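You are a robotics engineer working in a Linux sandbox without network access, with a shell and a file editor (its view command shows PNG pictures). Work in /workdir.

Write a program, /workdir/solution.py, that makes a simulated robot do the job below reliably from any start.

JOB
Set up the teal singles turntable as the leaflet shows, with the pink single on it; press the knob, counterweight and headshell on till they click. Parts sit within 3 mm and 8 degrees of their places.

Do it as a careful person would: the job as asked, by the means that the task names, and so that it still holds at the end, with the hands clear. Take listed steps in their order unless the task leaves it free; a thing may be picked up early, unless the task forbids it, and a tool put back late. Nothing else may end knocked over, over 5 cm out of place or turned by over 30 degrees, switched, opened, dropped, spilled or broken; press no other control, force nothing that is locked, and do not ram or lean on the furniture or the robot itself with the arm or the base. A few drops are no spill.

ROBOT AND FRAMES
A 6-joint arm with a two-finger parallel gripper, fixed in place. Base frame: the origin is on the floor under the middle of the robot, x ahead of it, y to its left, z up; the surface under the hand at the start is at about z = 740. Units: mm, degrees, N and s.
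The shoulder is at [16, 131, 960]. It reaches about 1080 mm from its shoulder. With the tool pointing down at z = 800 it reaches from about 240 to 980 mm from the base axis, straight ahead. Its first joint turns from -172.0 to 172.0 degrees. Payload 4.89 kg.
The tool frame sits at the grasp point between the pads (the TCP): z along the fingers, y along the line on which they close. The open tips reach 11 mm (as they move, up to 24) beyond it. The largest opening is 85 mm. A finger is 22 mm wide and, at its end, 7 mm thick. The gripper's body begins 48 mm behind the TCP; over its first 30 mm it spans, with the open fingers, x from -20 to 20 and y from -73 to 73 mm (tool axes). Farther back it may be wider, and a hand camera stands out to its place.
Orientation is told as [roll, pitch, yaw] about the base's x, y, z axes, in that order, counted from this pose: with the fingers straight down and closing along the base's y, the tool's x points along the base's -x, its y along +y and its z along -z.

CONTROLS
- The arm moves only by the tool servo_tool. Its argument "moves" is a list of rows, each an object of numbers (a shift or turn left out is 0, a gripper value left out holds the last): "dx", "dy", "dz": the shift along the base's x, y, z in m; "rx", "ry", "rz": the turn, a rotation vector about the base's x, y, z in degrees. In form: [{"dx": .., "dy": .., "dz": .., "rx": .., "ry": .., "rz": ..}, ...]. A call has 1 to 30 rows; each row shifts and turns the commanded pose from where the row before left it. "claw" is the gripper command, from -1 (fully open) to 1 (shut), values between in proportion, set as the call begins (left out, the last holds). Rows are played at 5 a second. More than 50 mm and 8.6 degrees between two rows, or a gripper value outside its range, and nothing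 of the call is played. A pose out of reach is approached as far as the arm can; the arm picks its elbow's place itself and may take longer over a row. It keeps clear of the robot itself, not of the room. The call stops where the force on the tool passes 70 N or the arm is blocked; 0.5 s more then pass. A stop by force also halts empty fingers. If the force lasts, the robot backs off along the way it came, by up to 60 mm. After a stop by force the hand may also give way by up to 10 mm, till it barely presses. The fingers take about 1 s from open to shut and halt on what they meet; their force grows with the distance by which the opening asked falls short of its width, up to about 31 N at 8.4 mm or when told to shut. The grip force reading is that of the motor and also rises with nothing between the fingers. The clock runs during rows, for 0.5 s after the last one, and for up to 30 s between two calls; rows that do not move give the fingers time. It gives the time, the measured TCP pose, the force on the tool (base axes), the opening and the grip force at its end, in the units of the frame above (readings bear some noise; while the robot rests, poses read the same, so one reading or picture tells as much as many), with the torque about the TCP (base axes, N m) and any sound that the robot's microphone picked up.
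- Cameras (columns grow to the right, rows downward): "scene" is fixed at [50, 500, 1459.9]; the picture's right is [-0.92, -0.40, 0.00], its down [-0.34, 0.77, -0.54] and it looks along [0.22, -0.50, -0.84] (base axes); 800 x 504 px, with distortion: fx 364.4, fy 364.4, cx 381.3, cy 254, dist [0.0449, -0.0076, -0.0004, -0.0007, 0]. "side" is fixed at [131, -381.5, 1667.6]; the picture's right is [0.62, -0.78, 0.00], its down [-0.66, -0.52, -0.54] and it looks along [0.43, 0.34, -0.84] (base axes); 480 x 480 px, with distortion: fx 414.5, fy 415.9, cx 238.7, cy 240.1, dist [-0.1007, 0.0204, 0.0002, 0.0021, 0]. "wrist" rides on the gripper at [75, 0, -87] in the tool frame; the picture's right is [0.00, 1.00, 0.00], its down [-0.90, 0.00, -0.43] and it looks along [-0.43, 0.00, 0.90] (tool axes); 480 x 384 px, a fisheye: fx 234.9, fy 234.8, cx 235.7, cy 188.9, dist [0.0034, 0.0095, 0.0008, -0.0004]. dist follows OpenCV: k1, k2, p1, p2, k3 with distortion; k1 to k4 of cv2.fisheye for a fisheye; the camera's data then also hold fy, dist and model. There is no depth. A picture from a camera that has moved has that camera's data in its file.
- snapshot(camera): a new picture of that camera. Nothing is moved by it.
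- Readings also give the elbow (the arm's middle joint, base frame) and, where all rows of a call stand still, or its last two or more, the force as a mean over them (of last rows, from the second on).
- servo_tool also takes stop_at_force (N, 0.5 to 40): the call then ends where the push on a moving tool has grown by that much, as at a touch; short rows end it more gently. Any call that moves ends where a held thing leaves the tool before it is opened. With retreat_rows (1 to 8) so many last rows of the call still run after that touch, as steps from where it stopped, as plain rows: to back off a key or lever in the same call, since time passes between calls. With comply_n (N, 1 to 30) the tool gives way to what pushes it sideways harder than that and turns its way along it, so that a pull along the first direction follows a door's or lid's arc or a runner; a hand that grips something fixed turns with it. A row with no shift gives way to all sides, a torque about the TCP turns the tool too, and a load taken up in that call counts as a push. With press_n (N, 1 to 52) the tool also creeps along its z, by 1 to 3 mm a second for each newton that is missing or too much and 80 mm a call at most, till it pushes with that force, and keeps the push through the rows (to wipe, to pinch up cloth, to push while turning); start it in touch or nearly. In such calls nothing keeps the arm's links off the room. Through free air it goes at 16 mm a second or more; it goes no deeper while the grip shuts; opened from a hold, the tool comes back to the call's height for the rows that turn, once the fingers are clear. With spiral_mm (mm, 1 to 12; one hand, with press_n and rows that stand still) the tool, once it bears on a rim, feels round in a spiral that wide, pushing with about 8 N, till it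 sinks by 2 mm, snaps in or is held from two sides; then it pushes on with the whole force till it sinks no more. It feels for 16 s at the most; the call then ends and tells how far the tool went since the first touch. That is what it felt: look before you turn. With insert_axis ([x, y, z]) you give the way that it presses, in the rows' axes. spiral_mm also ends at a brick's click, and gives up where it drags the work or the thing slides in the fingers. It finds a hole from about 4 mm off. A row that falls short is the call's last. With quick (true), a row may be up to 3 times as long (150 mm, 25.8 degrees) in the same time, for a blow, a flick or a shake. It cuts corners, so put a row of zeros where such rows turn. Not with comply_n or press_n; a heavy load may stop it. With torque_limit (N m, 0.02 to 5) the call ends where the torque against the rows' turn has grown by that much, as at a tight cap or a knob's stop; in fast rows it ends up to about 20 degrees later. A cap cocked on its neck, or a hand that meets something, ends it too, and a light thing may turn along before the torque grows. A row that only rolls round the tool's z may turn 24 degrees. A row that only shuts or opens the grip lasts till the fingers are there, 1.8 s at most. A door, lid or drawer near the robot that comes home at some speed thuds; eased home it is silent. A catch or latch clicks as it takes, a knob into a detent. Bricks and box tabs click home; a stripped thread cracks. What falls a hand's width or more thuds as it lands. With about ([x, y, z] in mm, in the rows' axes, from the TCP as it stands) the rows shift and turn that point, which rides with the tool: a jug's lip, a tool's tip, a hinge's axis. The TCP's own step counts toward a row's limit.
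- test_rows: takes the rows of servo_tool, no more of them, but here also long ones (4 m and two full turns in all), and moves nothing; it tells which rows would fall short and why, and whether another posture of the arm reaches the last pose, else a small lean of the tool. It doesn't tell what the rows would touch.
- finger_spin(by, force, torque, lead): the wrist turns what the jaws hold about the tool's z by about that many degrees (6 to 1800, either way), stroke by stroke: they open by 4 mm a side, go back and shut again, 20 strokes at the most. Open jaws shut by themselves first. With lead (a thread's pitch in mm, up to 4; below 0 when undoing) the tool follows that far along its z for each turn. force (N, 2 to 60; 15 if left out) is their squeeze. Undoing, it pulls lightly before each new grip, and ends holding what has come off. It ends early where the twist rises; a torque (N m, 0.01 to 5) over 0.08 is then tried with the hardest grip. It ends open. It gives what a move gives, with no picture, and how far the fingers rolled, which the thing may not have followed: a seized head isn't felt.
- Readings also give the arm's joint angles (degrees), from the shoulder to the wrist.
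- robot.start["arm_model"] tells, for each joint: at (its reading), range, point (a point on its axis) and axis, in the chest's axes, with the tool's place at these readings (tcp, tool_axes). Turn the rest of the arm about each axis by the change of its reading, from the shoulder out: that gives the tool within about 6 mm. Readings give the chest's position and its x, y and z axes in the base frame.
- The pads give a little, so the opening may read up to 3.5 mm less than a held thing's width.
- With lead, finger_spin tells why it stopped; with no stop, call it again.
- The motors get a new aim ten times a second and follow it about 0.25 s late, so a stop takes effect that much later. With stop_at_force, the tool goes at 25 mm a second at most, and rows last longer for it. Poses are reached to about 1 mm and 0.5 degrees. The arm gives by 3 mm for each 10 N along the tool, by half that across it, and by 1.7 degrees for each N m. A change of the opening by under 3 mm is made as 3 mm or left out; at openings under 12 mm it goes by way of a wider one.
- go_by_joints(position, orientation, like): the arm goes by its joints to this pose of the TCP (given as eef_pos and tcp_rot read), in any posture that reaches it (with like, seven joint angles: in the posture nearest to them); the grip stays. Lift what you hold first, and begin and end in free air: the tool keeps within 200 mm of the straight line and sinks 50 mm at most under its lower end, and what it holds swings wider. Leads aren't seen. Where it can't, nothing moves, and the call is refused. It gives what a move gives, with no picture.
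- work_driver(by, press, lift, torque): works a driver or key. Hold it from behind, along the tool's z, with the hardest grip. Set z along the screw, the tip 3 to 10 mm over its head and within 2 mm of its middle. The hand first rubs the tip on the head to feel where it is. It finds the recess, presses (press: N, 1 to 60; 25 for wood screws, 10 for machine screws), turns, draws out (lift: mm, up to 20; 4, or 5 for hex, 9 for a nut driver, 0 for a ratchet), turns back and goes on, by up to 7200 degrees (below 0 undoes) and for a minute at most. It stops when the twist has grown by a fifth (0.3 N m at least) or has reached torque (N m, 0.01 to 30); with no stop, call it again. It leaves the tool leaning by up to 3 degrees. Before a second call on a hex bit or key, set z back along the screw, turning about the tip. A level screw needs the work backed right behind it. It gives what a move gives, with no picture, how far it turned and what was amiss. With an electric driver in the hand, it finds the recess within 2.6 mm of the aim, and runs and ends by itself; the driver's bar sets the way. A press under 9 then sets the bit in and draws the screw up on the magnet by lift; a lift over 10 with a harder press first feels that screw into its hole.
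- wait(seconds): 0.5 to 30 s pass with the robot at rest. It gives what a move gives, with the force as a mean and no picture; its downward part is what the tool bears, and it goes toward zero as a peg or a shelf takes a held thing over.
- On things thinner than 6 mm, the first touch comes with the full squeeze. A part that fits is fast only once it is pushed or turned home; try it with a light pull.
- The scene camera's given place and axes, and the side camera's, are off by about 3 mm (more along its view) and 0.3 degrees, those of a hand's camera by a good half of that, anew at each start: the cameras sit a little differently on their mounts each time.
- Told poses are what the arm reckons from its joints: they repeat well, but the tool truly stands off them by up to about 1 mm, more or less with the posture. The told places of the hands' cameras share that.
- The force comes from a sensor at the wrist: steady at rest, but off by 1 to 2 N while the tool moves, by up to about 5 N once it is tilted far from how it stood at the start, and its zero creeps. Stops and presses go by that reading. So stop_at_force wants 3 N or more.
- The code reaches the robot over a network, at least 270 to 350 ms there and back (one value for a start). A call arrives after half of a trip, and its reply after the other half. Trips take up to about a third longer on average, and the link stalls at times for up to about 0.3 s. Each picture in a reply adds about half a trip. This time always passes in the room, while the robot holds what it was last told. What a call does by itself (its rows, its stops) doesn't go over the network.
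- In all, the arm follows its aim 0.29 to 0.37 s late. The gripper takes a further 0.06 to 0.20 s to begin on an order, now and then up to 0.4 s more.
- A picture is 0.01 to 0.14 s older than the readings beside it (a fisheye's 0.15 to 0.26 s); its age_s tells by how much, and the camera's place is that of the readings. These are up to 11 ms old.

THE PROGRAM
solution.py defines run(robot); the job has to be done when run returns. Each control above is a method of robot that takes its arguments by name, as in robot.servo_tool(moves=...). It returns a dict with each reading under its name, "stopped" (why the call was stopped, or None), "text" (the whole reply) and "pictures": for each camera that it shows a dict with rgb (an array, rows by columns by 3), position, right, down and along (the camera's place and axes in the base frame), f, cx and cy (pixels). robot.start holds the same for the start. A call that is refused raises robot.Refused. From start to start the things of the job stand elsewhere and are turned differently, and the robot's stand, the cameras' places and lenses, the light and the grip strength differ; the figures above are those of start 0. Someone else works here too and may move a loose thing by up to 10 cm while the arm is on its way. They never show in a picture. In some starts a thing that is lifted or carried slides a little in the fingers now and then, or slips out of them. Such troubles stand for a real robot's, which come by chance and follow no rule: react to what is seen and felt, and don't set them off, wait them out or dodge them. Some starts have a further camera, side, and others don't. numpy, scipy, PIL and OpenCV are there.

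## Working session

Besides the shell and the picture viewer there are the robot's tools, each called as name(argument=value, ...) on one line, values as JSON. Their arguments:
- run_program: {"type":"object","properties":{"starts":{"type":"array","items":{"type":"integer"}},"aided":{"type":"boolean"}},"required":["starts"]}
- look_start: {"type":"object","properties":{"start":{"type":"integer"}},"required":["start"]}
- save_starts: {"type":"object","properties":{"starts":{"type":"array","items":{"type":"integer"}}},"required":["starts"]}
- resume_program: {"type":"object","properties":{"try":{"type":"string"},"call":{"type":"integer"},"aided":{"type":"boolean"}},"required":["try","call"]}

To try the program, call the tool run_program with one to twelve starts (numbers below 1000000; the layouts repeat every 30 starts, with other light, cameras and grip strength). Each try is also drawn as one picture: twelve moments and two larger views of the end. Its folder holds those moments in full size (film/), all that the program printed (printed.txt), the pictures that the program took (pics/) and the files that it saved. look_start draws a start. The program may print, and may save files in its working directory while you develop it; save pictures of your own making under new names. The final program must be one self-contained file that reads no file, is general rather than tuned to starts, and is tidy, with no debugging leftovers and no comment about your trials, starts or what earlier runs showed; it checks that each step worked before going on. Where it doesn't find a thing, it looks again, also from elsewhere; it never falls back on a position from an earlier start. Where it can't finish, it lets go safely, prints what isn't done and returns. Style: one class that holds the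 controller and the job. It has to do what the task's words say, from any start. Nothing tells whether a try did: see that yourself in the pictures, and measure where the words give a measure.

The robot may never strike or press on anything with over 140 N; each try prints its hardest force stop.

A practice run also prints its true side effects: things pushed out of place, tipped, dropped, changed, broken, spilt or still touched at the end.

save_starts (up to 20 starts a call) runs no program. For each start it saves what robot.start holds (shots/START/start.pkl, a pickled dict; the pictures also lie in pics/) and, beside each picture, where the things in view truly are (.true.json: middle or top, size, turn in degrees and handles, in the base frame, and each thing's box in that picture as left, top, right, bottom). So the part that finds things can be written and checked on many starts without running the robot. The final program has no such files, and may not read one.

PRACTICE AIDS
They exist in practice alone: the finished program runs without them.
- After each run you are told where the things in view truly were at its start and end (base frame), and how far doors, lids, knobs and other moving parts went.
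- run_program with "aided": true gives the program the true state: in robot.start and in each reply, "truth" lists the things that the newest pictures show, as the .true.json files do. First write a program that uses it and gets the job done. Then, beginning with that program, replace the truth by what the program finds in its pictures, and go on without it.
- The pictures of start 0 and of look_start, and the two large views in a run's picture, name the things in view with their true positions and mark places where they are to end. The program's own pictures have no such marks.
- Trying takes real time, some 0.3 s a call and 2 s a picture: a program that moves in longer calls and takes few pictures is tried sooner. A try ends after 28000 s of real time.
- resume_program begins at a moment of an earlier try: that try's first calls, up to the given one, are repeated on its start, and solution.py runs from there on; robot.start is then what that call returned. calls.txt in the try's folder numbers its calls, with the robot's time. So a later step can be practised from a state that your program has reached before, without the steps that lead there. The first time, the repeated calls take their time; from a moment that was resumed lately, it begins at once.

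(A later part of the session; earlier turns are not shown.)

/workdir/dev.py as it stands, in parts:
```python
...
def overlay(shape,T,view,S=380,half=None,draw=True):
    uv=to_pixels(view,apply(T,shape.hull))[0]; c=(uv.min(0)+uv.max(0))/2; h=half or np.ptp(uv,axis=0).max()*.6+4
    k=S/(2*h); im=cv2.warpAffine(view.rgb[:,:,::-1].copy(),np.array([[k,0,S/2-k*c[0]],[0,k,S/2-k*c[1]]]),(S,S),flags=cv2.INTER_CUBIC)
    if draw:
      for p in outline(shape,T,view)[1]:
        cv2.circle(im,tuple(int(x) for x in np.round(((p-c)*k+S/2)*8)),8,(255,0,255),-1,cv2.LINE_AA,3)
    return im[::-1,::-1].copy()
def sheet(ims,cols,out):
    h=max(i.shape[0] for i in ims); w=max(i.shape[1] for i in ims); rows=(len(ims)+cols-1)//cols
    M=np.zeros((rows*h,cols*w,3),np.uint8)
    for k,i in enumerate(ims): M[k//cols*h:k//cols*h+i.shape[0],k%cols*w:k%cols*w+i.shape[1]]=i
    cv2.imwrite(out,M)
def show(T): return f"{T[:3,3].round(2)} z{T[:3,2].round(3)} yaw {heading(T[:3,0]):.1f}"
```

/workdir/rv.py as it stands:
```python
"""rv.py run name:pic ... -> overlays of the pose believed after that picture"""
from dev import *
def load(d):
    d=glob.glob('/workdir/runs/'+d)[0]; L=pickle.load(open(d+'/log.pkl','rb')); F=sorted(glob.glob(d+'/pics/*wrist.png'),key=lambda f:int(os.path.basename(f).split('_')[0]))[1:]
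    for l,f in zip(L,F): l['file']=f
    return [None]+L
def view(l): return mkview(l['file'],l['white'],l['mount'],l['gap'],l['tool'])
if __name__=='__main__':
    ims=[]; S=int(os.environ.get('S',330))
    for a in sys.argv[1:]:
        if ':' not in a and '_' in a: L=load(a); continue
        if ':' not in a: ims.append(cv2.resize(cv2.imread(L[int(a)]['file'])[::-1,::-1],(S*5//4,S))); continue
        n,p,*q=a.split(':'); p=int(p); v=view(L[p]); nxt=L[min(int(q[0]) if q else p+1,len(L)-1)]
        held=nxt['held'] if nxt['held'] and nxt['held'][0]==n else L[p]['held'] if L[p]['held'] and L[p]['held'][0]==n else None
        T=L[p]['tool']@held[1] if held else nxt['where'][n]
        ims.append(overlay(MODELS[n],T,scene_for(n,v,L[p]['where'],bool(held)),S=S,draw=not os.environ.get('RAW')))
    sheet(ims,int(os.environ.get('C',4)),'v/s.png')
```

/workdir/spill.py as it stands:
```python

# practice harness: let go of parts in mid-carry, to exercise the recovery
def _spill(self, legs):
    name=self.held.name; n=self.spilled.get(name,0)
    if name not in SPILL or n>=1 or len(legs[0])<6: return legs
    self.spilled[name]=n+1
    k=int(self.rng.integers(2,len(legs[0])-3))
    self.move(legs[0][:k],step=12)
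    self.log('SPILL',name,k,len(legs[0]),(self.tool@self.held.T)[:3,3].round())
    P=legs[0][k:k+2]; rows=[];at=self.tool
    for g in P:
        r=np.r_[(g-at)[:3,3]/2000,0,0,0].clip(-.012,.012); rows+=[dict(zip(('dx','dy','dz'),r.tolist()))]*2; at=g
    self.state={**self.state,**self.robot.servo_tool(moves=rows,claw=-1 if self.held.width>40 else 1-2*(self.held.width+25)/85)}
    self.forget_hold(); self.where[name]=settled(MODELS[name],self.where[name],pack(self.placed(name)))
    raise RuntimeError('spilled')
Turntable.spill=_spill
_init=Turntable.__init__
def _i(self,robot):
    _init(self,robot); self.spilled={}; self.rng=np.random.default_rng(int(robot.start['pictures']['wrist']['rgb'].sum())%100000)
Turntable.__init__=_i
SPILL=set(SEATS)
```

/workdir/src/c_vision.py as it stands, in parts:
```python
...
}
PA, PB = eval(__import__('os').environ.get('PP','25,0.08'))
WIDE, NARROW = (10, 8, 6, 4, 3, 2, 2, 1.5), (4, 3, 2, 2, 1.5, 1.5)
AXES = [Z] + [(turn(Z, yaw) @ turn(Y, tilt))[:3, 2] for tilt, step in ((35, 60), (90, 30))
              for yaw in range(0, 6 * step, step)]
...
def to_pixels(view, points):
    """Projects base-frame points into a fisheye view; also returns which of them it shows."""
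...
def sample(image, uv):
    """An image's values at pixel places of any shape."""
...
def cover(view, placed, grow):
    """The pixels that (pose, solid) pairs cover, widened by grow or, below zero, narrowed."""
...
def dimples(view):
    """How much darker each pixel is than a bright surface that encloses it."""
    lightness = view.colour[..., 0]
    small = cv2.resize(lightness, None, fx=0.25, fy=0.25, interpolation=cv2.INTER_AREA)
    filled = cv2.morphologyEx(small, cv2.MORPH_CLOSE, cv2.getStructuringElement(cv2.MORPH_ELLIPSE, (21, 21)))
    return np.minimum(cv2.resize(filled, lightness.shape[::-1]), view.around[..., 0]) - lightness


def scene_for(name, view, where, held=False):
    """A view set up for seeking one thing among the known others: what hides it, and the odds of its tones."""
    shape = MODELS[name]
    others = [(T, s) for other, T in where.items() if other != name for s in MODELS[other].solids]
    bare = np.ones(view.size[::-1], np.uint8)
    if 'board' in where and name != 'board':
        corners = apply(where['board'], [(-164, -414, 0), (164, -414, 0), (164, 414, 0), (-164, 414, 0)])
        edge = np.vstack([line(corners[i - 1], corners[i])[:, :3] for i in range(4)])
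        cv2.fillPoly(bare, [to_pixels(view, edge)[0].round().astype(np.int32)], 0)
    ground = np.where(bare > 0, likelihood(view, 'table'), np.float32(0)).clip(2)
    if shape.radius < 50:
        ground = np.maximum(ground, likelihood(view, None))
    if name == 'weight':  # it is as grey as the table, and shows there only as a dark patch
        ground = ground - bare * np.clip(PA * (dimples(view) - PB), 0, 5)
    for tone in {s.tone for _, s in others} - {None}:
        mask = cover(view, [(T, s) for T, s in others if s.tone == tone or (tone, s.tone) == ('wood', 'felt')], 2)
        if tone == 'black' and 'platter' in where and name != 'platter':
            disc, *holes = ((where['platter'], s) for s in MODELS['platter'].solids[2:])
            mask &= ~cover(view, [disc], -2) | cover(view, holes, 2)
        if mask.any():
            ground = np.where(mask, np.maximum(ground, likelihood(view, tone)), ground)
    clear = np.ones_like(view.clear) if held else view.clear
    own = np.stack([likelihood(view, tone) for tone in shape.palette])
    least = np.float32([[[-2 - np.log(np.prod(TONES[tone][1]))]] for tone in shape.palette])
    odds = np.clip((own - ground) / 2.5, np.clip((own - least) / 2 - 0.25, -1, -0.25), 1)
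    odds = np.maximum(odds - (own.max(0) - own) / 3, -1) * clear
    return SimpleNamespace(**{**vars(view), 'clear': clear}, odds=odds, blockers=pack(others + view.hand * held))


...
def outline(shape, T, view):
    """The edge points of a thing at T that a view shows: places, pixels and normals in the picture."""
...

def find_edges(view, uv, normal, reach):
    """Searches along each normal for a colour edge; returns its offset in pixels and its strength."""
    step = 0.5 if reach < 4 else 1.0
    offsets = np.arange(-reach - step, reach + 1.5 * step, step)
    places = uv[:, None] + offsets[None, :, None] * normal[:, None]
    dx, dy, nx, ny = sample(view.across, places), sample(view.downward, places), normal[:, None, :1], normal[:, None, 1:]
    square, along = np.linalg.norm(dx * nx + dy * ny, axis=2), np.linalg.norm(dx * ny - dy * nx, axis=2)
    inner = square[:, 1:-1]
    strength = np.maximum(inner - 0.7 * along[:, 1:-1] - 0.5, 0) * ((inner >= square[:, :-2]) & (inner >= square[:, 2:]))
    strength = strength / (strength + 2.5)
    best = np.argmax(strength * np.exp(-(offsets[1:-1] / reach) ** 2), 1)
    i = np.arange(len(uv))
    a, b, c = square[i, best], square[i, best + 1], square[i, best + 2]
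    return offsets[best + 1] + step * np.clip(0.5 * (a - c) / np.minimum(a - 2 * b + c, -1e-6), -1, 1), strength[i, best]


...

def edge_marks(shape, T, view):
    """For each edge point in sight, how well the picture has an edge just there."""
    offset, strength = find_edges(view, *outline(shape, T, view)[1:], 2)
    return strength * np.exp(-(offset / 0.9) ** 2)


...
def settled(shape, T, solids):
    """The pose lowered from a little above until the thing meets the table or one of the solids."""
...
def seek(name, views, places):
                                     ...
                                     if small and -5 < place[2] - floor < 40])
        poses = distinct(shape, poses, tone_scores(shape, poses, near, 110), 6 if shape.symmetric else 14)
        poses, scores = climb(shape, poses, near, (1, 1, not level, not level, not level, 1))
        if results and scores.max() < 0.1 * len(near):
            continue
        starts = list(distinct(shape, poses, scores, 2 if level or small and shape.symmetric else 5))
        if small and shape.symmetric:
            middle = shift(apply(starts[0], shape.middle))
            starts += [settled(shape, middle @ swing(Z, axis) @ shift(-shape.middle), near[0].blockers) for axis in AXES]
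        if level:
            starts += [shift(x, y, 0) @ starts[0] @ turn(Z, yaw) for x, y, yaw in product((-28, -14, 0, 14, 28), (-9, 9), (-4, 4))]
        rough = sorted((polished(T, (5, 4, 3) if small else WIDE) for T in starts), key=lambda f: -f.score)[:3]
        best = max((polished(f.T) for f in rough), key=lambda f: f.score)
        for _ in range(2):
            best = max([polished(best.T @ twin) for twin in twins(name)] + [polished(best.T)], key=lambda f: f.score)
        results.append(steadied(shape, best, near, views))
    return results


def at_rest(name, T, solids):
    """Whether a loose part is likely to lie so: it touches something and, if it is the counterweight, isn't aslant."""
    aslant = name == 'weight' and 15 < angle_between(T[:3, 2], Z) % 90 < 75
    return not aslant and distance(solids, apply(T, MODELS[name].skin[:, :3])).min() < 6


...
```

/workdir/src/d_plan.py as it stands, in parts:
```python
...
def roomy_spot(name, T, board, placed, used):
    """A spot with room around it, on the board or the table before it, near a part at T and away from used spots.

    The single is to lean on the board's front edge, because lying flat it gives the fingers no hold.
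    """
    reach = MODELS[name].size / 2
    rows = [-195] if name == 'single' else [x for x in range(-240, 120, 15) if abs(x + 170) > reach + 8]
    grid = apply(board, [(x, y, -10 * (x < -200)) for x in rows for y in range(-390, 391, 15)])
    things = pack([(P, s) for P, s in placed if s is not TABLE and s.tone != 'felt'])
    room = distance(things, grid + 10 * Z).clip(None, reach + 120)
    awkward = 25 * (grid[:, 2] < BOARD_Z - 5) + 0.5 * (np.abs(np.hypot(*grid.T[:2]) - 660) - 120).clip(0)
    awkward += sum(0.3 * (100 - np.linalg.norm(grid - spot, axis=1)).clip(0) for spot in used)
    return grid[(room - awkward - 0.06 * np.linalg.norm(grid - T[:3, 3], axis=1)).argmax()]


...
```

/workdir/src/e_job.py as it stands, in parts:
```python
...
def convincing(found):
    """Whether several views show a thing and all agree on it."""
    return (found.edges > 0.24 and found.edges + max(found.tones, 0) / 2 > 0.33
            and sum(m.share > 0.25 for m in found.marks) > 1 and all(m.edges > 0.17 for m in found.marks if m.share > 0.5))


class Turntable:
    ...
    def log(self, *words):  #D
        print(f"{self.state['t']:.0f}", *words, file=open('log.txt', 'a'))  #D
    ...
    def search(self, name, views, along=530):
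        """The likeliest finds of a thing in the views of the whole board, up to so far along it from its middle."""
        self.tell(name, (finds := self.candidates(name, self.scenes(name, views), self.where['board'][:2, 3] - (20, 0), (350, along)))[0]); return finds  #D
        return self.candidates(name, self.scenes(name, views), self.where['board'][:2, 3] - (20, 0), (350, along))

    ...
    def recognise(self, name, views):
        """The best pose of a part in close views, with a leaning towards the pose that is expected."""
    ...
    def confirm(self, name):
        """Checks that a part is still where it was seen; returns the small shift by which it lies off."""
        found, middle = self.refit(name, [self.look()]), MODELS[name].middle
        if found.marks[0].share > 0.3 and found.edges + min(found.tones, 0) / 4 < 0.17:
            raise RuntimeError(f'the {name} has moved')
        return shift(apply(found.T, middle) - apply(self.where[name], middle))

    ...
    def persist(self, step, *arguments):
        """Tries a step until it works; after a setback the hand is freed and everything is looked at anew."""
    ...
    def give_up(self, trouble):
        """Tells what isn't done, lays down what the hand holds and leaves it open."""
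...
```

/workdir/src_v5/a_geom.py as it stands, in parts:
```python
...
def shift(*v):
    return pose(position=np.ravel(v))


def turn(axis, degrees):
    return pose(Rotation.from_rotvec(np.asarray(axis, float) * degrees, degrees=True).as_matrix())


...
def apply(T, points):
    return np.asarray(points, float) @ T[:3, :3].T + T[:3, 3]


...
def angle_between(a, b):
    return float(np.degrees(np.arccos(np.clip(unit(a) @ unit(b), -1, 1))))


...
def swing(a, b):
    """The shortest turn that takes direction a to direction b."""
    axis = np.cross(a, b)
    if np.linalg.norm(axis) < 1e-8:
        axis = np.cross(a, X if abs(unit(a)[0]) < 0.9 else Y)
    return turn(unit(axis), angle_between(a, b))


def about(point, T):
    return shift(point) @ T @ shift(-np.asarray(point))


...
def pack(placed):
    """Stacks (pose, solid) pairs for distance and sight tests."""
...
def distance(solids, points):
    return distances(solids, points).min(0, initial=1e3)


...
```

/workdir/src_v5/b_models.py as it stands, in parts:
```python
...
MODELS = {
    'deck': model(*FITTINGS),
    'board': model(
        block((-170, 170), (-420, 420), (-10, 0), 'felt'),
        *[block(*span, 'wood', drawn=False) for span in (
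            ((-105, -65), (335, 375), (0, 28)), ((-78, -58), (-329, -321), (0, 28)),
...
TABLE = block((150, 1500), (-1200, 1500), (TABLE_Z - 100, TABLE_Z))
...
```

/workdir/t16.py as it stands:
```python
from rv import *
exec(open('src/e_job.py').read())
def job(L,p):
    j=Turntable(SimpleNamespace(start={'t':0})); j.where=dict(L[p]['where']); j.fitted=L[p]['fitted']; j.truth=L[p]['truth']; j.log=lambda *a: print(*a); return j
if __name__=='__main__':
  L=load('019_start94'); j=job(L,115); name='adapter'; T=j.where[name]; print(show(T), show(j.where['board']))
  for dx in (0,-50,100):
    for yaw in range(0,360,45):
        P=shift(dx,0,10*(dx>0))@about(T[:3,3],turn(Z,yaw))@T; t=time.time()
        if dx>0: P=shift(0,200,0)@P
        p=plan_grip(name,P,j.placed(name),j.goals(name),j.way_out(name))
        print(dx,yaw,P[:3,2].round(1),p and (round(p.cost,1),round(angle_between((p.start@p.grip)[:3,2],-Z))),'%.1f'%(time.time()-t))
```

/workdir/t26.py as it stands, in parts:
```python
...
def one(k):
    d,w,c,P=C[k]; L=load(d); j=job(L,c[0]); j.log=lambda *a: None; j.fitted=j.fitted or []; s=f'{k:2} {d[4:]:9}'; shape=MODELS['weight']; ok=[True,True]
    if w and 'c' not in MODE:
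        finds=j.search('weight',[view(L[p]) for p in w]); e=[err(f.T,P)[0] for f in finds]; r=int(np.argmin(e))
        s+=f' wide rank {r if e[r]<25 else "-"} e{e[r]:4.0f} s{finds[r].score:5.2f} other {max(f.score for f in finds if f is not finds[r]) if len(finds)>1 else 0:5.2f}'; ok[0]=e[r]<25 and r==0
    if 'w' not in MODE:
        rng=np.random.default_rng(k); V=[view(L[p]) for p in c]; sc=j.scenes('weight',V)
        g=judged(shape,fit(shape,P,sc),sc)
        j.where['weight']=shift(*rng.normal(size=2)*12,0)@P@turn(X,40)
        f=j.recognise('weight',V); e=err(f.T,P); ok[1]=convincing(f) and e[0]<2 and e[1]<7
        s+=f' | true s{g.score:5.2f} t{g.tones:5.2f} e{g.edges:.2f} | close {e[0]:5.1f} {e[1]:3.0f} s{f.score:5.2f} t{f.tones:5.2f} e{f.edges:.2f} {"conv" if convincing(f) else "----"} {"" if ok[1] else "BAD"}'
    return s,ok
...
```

```bash
cd /workdir && python - <<'E'
p='src/c_vision.py'; s=open(p).read()
old=s[s.index("def find_edges("):s.index("    best = np.argmax(strength * np.exp")]
new='''def contrast(view, places, normal):
    """At rows of places, the colour's slope along each row's normal, and its strength as an edge across it."""
    dx, dy, nx, ny = sample(view.across, places), sample(view.downward, places), normal[:, None, :1], normal[:, None, 1:]
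    square, along = np.linalg.norm(dx * nx + dy * ny, axis=2), np.linalg.norm(dx * ny - dy * nx, axis=2)
    strength = np.maximum(square - 0.7 * along - 0.5, 0)
    return square, strength / (strength + 2.5)


def find_edges(view, uv, normal, reach):
    """Searches along each normal for a colour edge; returns its offset in pixels and its strength."""
    step = 0.5 if reach < 4 else 1.0
    offsets = np.arange(-reach - step, reach + 1.5 * step, step)
    square, strength = contrast(view, uv[:, None] + offsets[None, :, None] * normal[:, None], normal)
    strength = strength[:, 1:-1] * (square[:, 1:-1] >= np.maximum(square[:, :-2], square[:, 2:]))
'''
s=s.replace(old,new)
s=s.replace('''def edge_marks(shape, T, view):''','''def aligned(shape, T, views):
    """The pose shifted on the level, by up to 12 mm each way, to where its outline lies on the most edges."""
    steps = np.array(list(product(np.arange(-12, 13, 1.5), np.arange(-12, 13, 1.5), [0])))
    total = 0
    for view in views:
        points, _, normal = outline(shape, T, view)
        total += contrast(view, to_pixels(view, points[:, None] + steps)[0], normal)[1].sum(0)
    return shift(steps[total.argmax()]) @ T


def edge_marks(shape, T, view):''')
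s=s.replace('''            starts += [settled(shape, middle @ swing(Z, axis) @ shift(-shape.middle), near[0].blockers) for axis in AXES]
''','''            starts += [settled(shape, middle @ swing(Z, axis) @ shift(-shape.middle), near[0].blockers) for axis in AXES]
        if name == 'weight':
            starts += [aligned(shape, T, near) for T in starts if abs(T[2, 2] - 0.5) > 0.45]
''')
open(p,'w').write(s)
E
time python t26.py
```

```text
 0 start0    wide rank 0 e   1 s 1.47 other  0.48 | true s 1.64 t 0.56 e0.34 | close   0.6   1 s 1.62 t 0.56 e0.34 conv 
 1 start0    wide rank 0 e  13 s 1.03 other  0.21 | true s 1.08 t 0.41 e0.29 | close   1.3   1 s 1.07 t 0.41 e0.29 conv 
 2 start0    wide rank 1 e   1 s 1.21 other  1.44 | true s 1.05 t 0.40 e0.29 | close   0.9   1 s 1.03 t 0.40 e0.28 conv 
 3 start0    wide rank 0 e   2 s 2.48 other  0.53 | true s 1.21 t 0.51 e0.28 | close   0.9   0 s 1.19 t 0.52 e0.27 conv 
 4 start12   wide rank - e 100 s 0.09 other  1.39 | true s 0.80 t 0.58 e0.29 | close   0.9   1 s 0.79 t 0.60 e0.29 conv 
 5 start15   wide rank 1 e   1 s 1.08 other  1.18 | true s 1.80 t 0.65 e0.34 | close   0.9   0 s 1.81 t 0.66 e0.34 conv 
 6 start15   wide rank 0 e   6 s 0.77 other  0.42 | true s 1.39 t 0.57 e0.32 | close   1.1   0 s 1.36 t 0.57 e0.32 conv 
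 7 start15   wide rank 0 e   0 s 1.72 other  1.72 | true s 1.62 t 0.17 e0.42 | close   0.1   0 s 1.64 t 0.17 e0.42 conv 
 8 start15   wide rank 1 e   1 s 2.65 other  2.67 | true s 1.58 t 0.53 e0.33 | close   1.1   0 s 1.59 t 0.53 e0.33 conv 
 9 start18   wide rank 1 e   6 s 1.31 other  0.65 | true s 1.70 t 0.71 e0.32 | close   0.7   1 s 1.69 t 0.71 e0.31 conv 
10 start18   wide rank 0 e   1 s 1.52 other  1.44 | true s 2.26 t 0.84 e0.37 | close   0.3   1 s 2.25 t 0.83 e0.37 conv 
11 start18   wide rank 1 e   1 s 1.48 other  1.48 | true s 1.62 t 0.56 e0.33 | close   0.6   0 s 1.61 t 0.56 e0.33 conv 
12 start18   wide rank 0 e   2 s 1.72 other  1.72 | true s 1.77 t 0.65 e0.33 | close   0.3   0 s 1.79 t 0.65 e0.33 conv 
13 start2    wide rank 0 e   2 s 1.83 other  0.48 | true s 1.94 t 0.80 e0.33 | close   0.6   1 s 1.93 t 0.80 e0.33 conv 
14 start2    wide rank 0 e   3 s 1.56 other  0.51 | true s 1.92 t 0.78 e0.32 | close   0.6   1 s 1.86 t 0.78 e0.31 conv 
15 start2    wide rank 0 e   2 s 1.47 other  1.46 | true s 1.71 t 0.58 e0.34 | close   0.5   0 s 1.72 t 0.58 e0.35 conv 
16 start2    wide rank 0 e   1 s 1.34 other  0.52 | true s 1.54 t 0.57 e0.31 | close   0.7   0 s 1.49 t 0.58 e0.31 conv 
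17 start203  wide rank 0 e   0 s 1.68 other -0.07 | true s 1.91 t 0.50 e0.39 | close   0.8   0 s 1.92 t 0.50 e0.39 conv 
18 start203  wide rank 0 e   7 s 0.65 other -0.07 | true s 1.58 t 0.52 e0.34 | close   0.8   1 s 1.57 t 0.51 e0.34 conv 
19 start203  wide rank 0 e   0 s 2.23 other  0.16 | true s 1.92 t 0.51 e0.39 | close   0.7   0 s 1.97 t 0.51 e0.40 conv 
20 start203  wide rank 0 e   1 s 2.67 other -0.01 | true s 2.21 t 0.72 e0.38 | close   1.1   0 s 2.23 t 0.72 e0.38 conv 
21 start231  wide rank 1 e   1 s 1.30 other  1.31 | true s 1.28 t 0.42 e0.31 | close   1.3   1 s 1.30 t 0.42 e0.31 conv 
22 start24   wide rank 1 e   1 s 2.18 other  2.18 | true s 1.93 t 0.70 e0.35 | close   0.9   1 s 1.92 t 0.71 e0.34 conv 
23 start24   wide rank 0 e   1 s 1.75 other  1.74 | true s 1.75 t 0.75 e0.31 | close   1.1   0 s 1.72 t 0.75 e0.31 conv 
24 start24   wide rank 1 e   1 s 1.53 other  1.53 | true s 1.64 t 0.55 e0.34 | close   1.4   1 s 1.63 t 0.54 e0.34 conv 
25 start24   wide rank 0 e   1 s 2.29 other  2.29 | true s 2.09 t 0.54 e0.41 | close   0.8   0 s 2.05 t 0.54 e0.40 conv 
26 start6    wide rank 0 e   5 s 1.18 other  1.15 | true s 1.35 t 0.67 e0.27 | close   0.7   0 s 1.35 t 0.65 e0.27 conv 
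27 start8    wide rank 0 e   1 s 1.74 other -0.03 | true s 2.43 t 0.76 e0.41 | close   0.5   1 s 2.46 t 0.77 e0.42 conv 
28 start8    wide rank 3 e  15 s 0.53 other  0.56 | true s 1.50 t 0.37 e0.36 | close   1.1   0 s 1.48 t 0.38 e0.35 conv 
29 start8    wide rank 0 e   1 s 1.87 other  1.87 | true s 2.14 t 0.41 e0.45 | close   1.3   0 s 2.11 t 0.41 e0.45 conv 
30 start8    wide rank 1 e   1 s 3.83 other  3.85 | true s 2.06 t 0.64 e0.38 | close   0.7   0 s 2.06 t 0.64 e0.38 conv 
31 start9    wide rank 0 e   7 s 0.22 other -0.18 | true s 1.82 t 0.72 e0.33 | close   0.4   0 s 1.87 t 0.72 e0.33 conv 
32 start9    wide rank 0 e   2 s 1.36 other  1.36 | true s 1.69 t 0.64 e0.33 | close   0.3   0 s 1.69 t 0.64 e0.33 conv 
33 start231  wide rank 0 e   2 s 1.28 other  1.28 | true s 1.04 t 0.44 e0.27 | close   0.7   1 s 0.99 t 0.43 e0.27 conv 
34 start231  wide rank 1 e   1 s 1.37 other  1.37 | true s 1.04 t 0.44 e0.27 | close   0.7   1 s 0.99 t 0.43 e0.27 conv 
35 start113  | true s 1.78 t 0.72 e0.33 | close   0.0   0 s 1.81 t 0.73 e0.34 conv 
[24 36] 36
real	2m46.557s
user	5m1.387s
sys	0m3.782s
```

```bash
cd /workdir && python - <<'E'
p='src/c_vision.py'; s=open(p).read()
s=s.replace("PA, PB = eval(__import__('os').environ.get('PP','25,0.08'))\n","")
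s=s.replace("np.clip(PA * (dimples(view) - PB), 0, 5)","np.clip(25 * dimples(view) - 2, 0, 5)")
s=s.replace('''        if name == 'weight':
            starts += [aligned(shape, T, near) for T in starts if abs(T[2, 2] - 0.5) > 0.45]
''','''        if name == 'weight':
            starts += [aligned(shape, T, near) for T in starts if not aslant(T)]
''')
s=s.replace('''def at_rest(name, T, solids):
    """Whether a loose part is likely to lie so: it touches something and, if it is the counterweight, isn't aslant."""
    aslant = name == 'weight' and 15 < angle_between(T[:3, 2], Z) % 90 < 75
    return not aslant and distance(solids, apply(T, MODELS[name].skin[:, :3])).min() < 6
''','''def aslant(T):
    """Whether a round part at T is neither on end nor on its side."""
    return 15 < angle_between(T[:3, 2], Z) % 90 < 75


def at_rest(name, T, solids):
    """Whether a loose part is likely to lie so: it touches something and, if it is the counterweight, isn't aslant."""
    return not (name == 'weight' and aslant(T)) and distance(solids, apply(T, MODELS[name].skin[:, :3])).min() < 6
''')
open(p,'w').write(s)
p='src/d_plan.py'; s=open(p).read()
old=s[s.index("    The single is to lean on the board's"):s.index("    things = pack([(P, s) for P, s in placed if s is not TABLE")]
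new='''    The single is to lean on the board's front edge, because lying flat it gives the fingers no hold,
    and the counterweight stays on the felt, because it would roll away on the table.
    """
    reach = MODELS[name].size / 2
    rows = [x for x in range(-135 if name == 'weight' else -240, 120, 15) if abs(x + 170) > reach + 8]
    grid = apply(board, [(x, y, -10 * (x < -200)) for x in ([-195] if name == 'single' else rows) for y in range(-390, 391, 15)])
'''
s=s.replace(old,new); open(p,'w').write(s)
E
cat > t27.py <<'E'
from t16 import *
from multiprocessing import Pool
import re
def cases(name):
    out=[]
    for d in sorted(glob.glob('runs/021*')+glob.glob('runs/027*')+glob.glob('runs/030*')+glob.glob('runs/023*')+glob.glob('runs/020*')):
        if not os.path.exists(d+'/log.pkl'): continue
        for l in open(d+'/log.txt'):
            m=re.search(name+r' p(\d+) at \[(.*?)\] tilt (\d+) s(\S+) t(\S+) e(\S+) (.*?)( err|$)',l)
            if m and l.split()[1]==name and float(m[6])>0.26 and float(m[4])>0.9:
                n=len(m[7].split()); p=int(m[1]); c=np.array(m[2].split(),float)
                if abs(int(m[3])%90-45)>30 and n in (3,5) and (p>8 or '030' in d): out.append((d[5:],p,n,c,float(m[4])))
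    return out
def one(k):
    d,p,n,c,sc=C[k]; L=load(d); j=job(L,min(p+1,len(L)-1) if p<8 else p); j.log=lambda *a: None; j.fitted=j.fitted or []
    V=[view(L[q]) for q in range(p-n+1,p+1)]
    if p<8:
        for v in V: v.T=v.told@L[p+1]['mount']
    f=j.search('weight',V)[0] if n==5 else j.recognise('weight',V)
    e=np.linalg.norm(f.T[:3,3]-c)
    return f'{d} p{p} n{n} {c} was s{sc} now d{e:.1f} s{f.score:.1f} e{f.edges:.2f} {convincing(f)}', e<2 and convincing(f)
if __name__=='__main__':
    C=cases('weight')
    with Pool(2) as p: R=p.map(one,range(len(C)))
    for s,ok in R:
        if not ok: print(s)
    print(sum(ok for _,ok in R),len(R))
E
time python t27.py
```

```text
020_start110 p177 n5 [ 944.7 -228.5  758.3] was s1.0 now d677.5 s-0.3 e0.07 False
020_start113 p207 n3 [ 773.1 -211.3  762.6] was s1.1 now d178.7 s0.4 e0.20 False
030_start234 p6 n5 [ 681.1 -206.2  763. ] was s1.4 now d87.4 s1.6 e0.43 True
68 71
real	1m45.844s
user	3m17.810s
sys	0m1.824s
```

```bash
cd /workdir && python - <<'E'
p='src/c_vision.py'; s=open(p).read()
s=s.replace("ground = ground - bare * np.clip(25 * dimples(view) - 2, 0, 5)","ground = ground - bare * ~cover(view, others, 3) * np.clip(25 * dimples(view) - 2, 0, 5)")
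open(p,'w').write(s)
E
time python t27.py; sed -i 's/ok\[0\]=e\[r\]<25 and r==0/ok[0]=e[0]<25/' t26.py; python t26.py | awk '/BAD/ || /rank [-23]/ || /^\[/'; S=300 python rv.py 020_start110 173 174 175 176 020_start113 205 206 207
```

```text
020_start113 p207 n3 [ 773.1 -211.3  762.6] was s1.1 now d178.7 s0.4 e0.20 False
70 71
 3 start0    wide rank 2 e   1 s 2.45 other  2.48 | true s 1.21 t 0.51 e0.28 | close   0.9   0 s 1.19 t 0.52 e0.27 conv 
 4 start12   wide rank - e 100 s 0.09 other  1.39 | true s 0.80 t 0.58 e0.29 | close   0.9   1 s 0.79 t 0.60 e0.29 conv 
[34 36] 36
real	1m43.509s
user	3m20.801s
sys	0m1.972s
```

View /workdir/v/s.png

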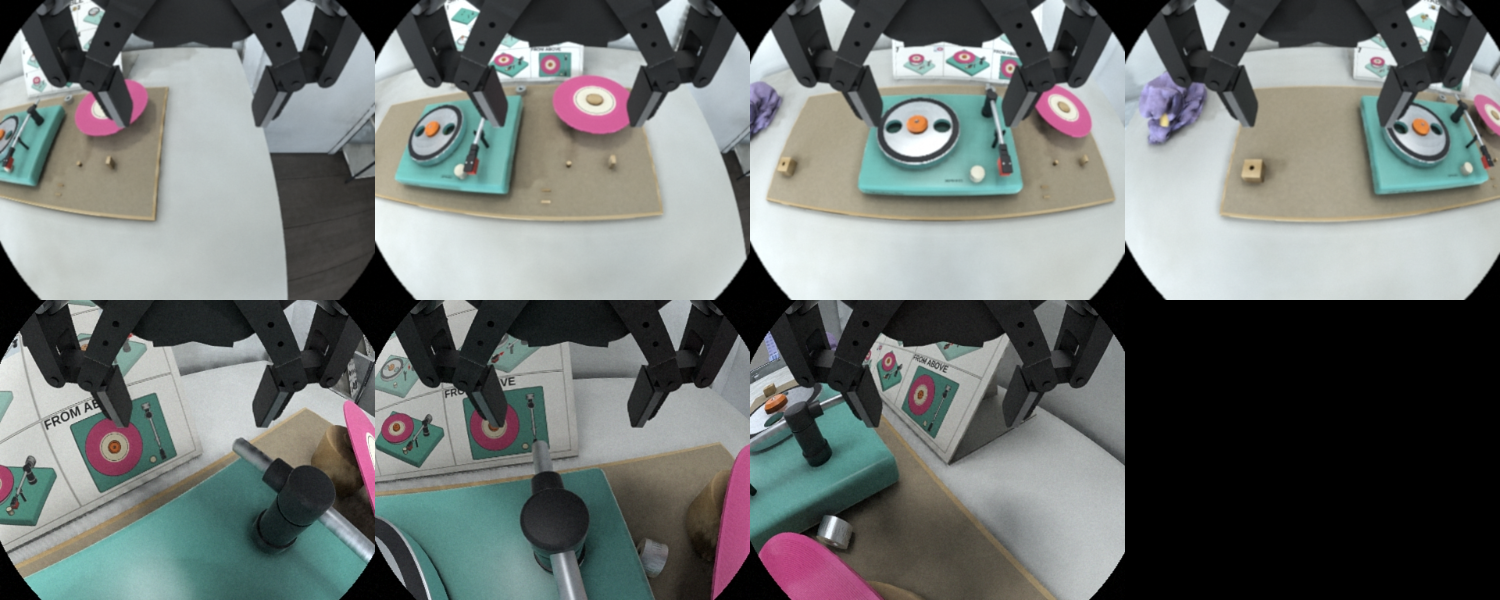

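```bash
cd /workdir && cat > t28.py <<'E'
from t16 import *
L=load('030_start231'); l=L[87]; v=view(l); sc=scene_for('weight',v,l['where'],True); shape=MODELS['weight']
T=l['tool']@l['held'][1]; T2=l['tool']@shift(-4.7,0,3.6)@about(l['held'][1][:3,3],turn(Y,6.3))@l['held'][1]
sheet([overlay(shape,T,sc,S=400,half=36,draw=False),overlay(shape,T,sc,S=400,half=36),overlay(shape,T2,sc,S=400,half=36)],3,'v/s.png')
print(show(l['held'][1]), angle_between(l['tool'][:3,2],-Z))
E
python t28.py
```

```text
[-6.    0.   22.06] z[-0.77  0.    0.64] yaw 0.0 40.21032522832067
```

View /workdir/v/s.png

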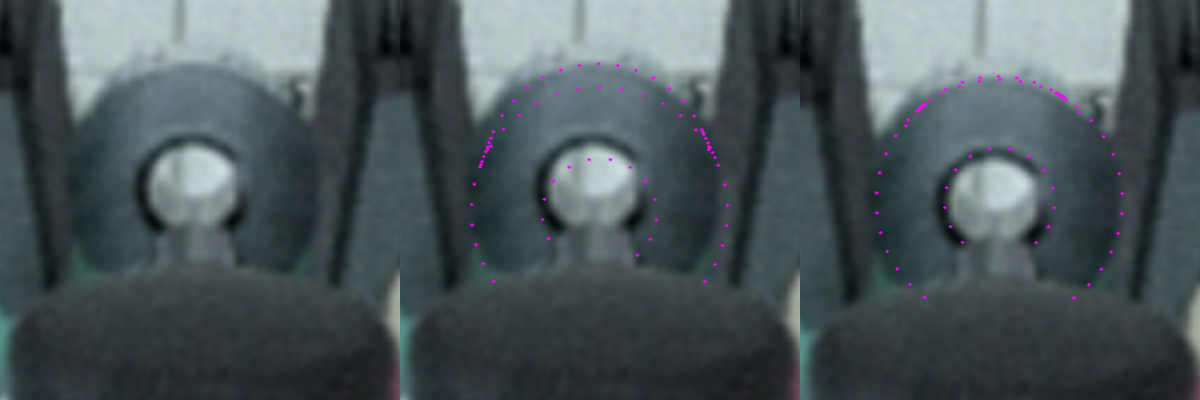

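```bash
cd /workdir && cat > x6.py <<'E'
def experiment(j):
    try:
        for name in ('weight','single'): j.persist(j.install,name)
        j.persist(j.inspect,'weight'); j.persist(j.free_hand)
    except RuntimeError as e: j.give_up(e)
E
python build.py resume 030_start231 88 x6.py
```

```text
call 319 offset 0 ['wheel', 'hub', 'platter', 'knob', 'adapter', 'tonearm', 'headshell']
2026 lines
```

resume_program(try="030_start231", call=319)

```text
start 231: the program ran to its end; ended at 1026 s after 94 calls; force stops 0; side effects: none; picture: runs/032_start231/film.png
truly, at the start (base frame, mm): singles turntable middle [740.0, 100.0, 794.0], turned -90.0 degrees; spindle hub middle [676.0, 543.0, 761.0], turned 125.0 degrees; drive wheel middle [586.0, 387.0, 753.0], turned -111.0 degrees; small platter middle [820.0, 385.0, 758.0], turned -82.0 degrees; centre adapter middle [586.0, 304.0, 755.0], turned 117.0 degrees; pink vinyl single middle [822.0, -200.0, 796.0], turned -90.0 degrees; short tonearm middle [594.0, -135.0, 762.0], turned 0.0 degrees; red headshell middle [630.0, -204.0, 758.0], turned -10.0 degrees; tonearm counterweight middle [632.0, -105.0, 763.0], turned 0.0 degrees; cream speed knob middle [580.0, -230.0, 753.0], turned 61.0 degrees
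truly, at the end (base frame, mm): singles turntable middle [740.0, 100.0, 794.0], turned -90.0 degrees; spindle hub middle [740.0, 140.0, 796.0], turned 76.0 degrees; drive wheel middle [795.0, 140.0, 795.0], turned -102.0 degrees; small platter middle [740.0, 140.0, 802.0], turned -90.0 degrees; centre adapter middle [740.0, 140.0, 816.0], turned 135.0 degrees; pink vinyl single middle [740.0, 140.0, 811.0], turned -80.0 degrees; short tonearm middle [748.0, 5.0, 822.0], turned -90.0 degrees; red headshell middle [659.0, 4.0, 829.0], turned -90.0 degrees; tonearm counterweight middle [819.0, 5.0, 833.0], turned 90.0 degrees; cream speed knob middle [654.0, 42.0, 798.0], turned 78.0 degrees; beige felt board middle [760.0, 100.0, 770.0], turned -90.0 degrees; turntable leaflet middle [1049.0, 76.0, 873.0], turned -90.0 degrees; brown felt board middle [820.0, -70.0, 504.0], turned -90.0 degrees
```

```bash
cd /workdir && cp final_026.py solution.py; cut -c1-160 runs/032*/log.txt | grep -v "confirm base"
```

```text
823   weight p3 at [ 531.9 -224.5  753. ] tilt 90 s1.1 t0.43 e0.28 1.0/0.30 1.0/0.33 1.0/0.26 
823 == weight [ 228.9   81.2 -288.1] False
823 plan weight 0.5 w25.6 tilt 1
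835   refit weight p4 by [-0.2  0.1 -0. ] [-0. -0.  0.] t0.61 e0.21 sh1.00
844   gap 25.9 for 25.6 force [0.1, -0.1, -0.6]
858   hold weight p5 by [-0.8  0.3 -0.1] [0.  0.3 0. ] s0.32 t-0.45 e0.43 sh1.00 
858   loose weight p5 by [-0.   0.4 -1.3] [-0. -0.  0.] s0.35 t-0.44 e0.45 sh1.00 
858   refit tonearm p5 by [ 0.2 -0.2  0. ] [-0.  -0.   0.1] t0.45 e0.35 sh0.69
869     heard: snap 25.9
869   short -0.3 off [-0.3  0.2  0.7] [1.3, -0.2, -0.6]
887   refit tonearm p8 by [-0.2  0.3 -0.3] [-0.1  0.2  0.1] t0.06 e0.40 sh0.91
887   refit weight p8 by [ 0.3 -0.1  0. ] [ 0.  -0.   0.1] t-0.45 e0.54 sh0.47
901   single p11 at [ 822.5 -199.   795.8] tilt 0 s4.0 t0.85 e0.74 1.0/0.79 1.0/0.79 1.0/0.79 
901 == single [340.6  81.9 -15.8] False
901 plan single [(0, 14, -1, 90), (10, 3, -1, 90)]
913   refit single p12 by [ 1.  -0.2  0. ] [-0.  0.  0.] t0.66 e0.58 sh0.84
928   gap 3.1 for 2 force [3.4, -3.0, 0.2]
952   gap 1.8 force [3.2, -3.6, 0.2] off [-0.5 -0.   0.3]
975   single p17 at [741.  141.2 817.1] tilt 5 s3.8 t0.80 e0.72 1.0/0.78 1.0/0.77 1.0/0.76 
975 == single [0.1 0.5 5.8] False
975 nudge 0.4635703653731067 [ 0.99 -0.14  0.  ]
1007   single p20 at [740.2 141.2 810.7] tilt 0 s3.8 t0.78 e0.74 1.0/0.80 1.0/0.78 1.0/0.78 
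1007 == single [-0.1 -0.1 -0.5] True
1018   refit tonearm p23 by [-0.1  0.1  0.1] [-0.2 -0.  -0. ] t0.08 e0.39 sh0.91
1018   refit weight p23 by [ 0.4 -0.  -0.1] [-0.  0.  0.] t-0.44 e0.48 sh0.41
```

```bash
cd /workdir && sed -i 's|found.edges + min(found.tones, 0) / 4 < 0.17|found.edges + min(found.tones, 0.2) / 4 < 0.17|' src/e_job.py && grep -n "min(found.tones" src/e_job.py && python build.py && cat > ends.py <<'E'
E
```

```text
342:        if found.marks[0].share > 0.3 and found.edges + min(found.tones, 0.2) / 4 < 0.17:
2013 lines
```

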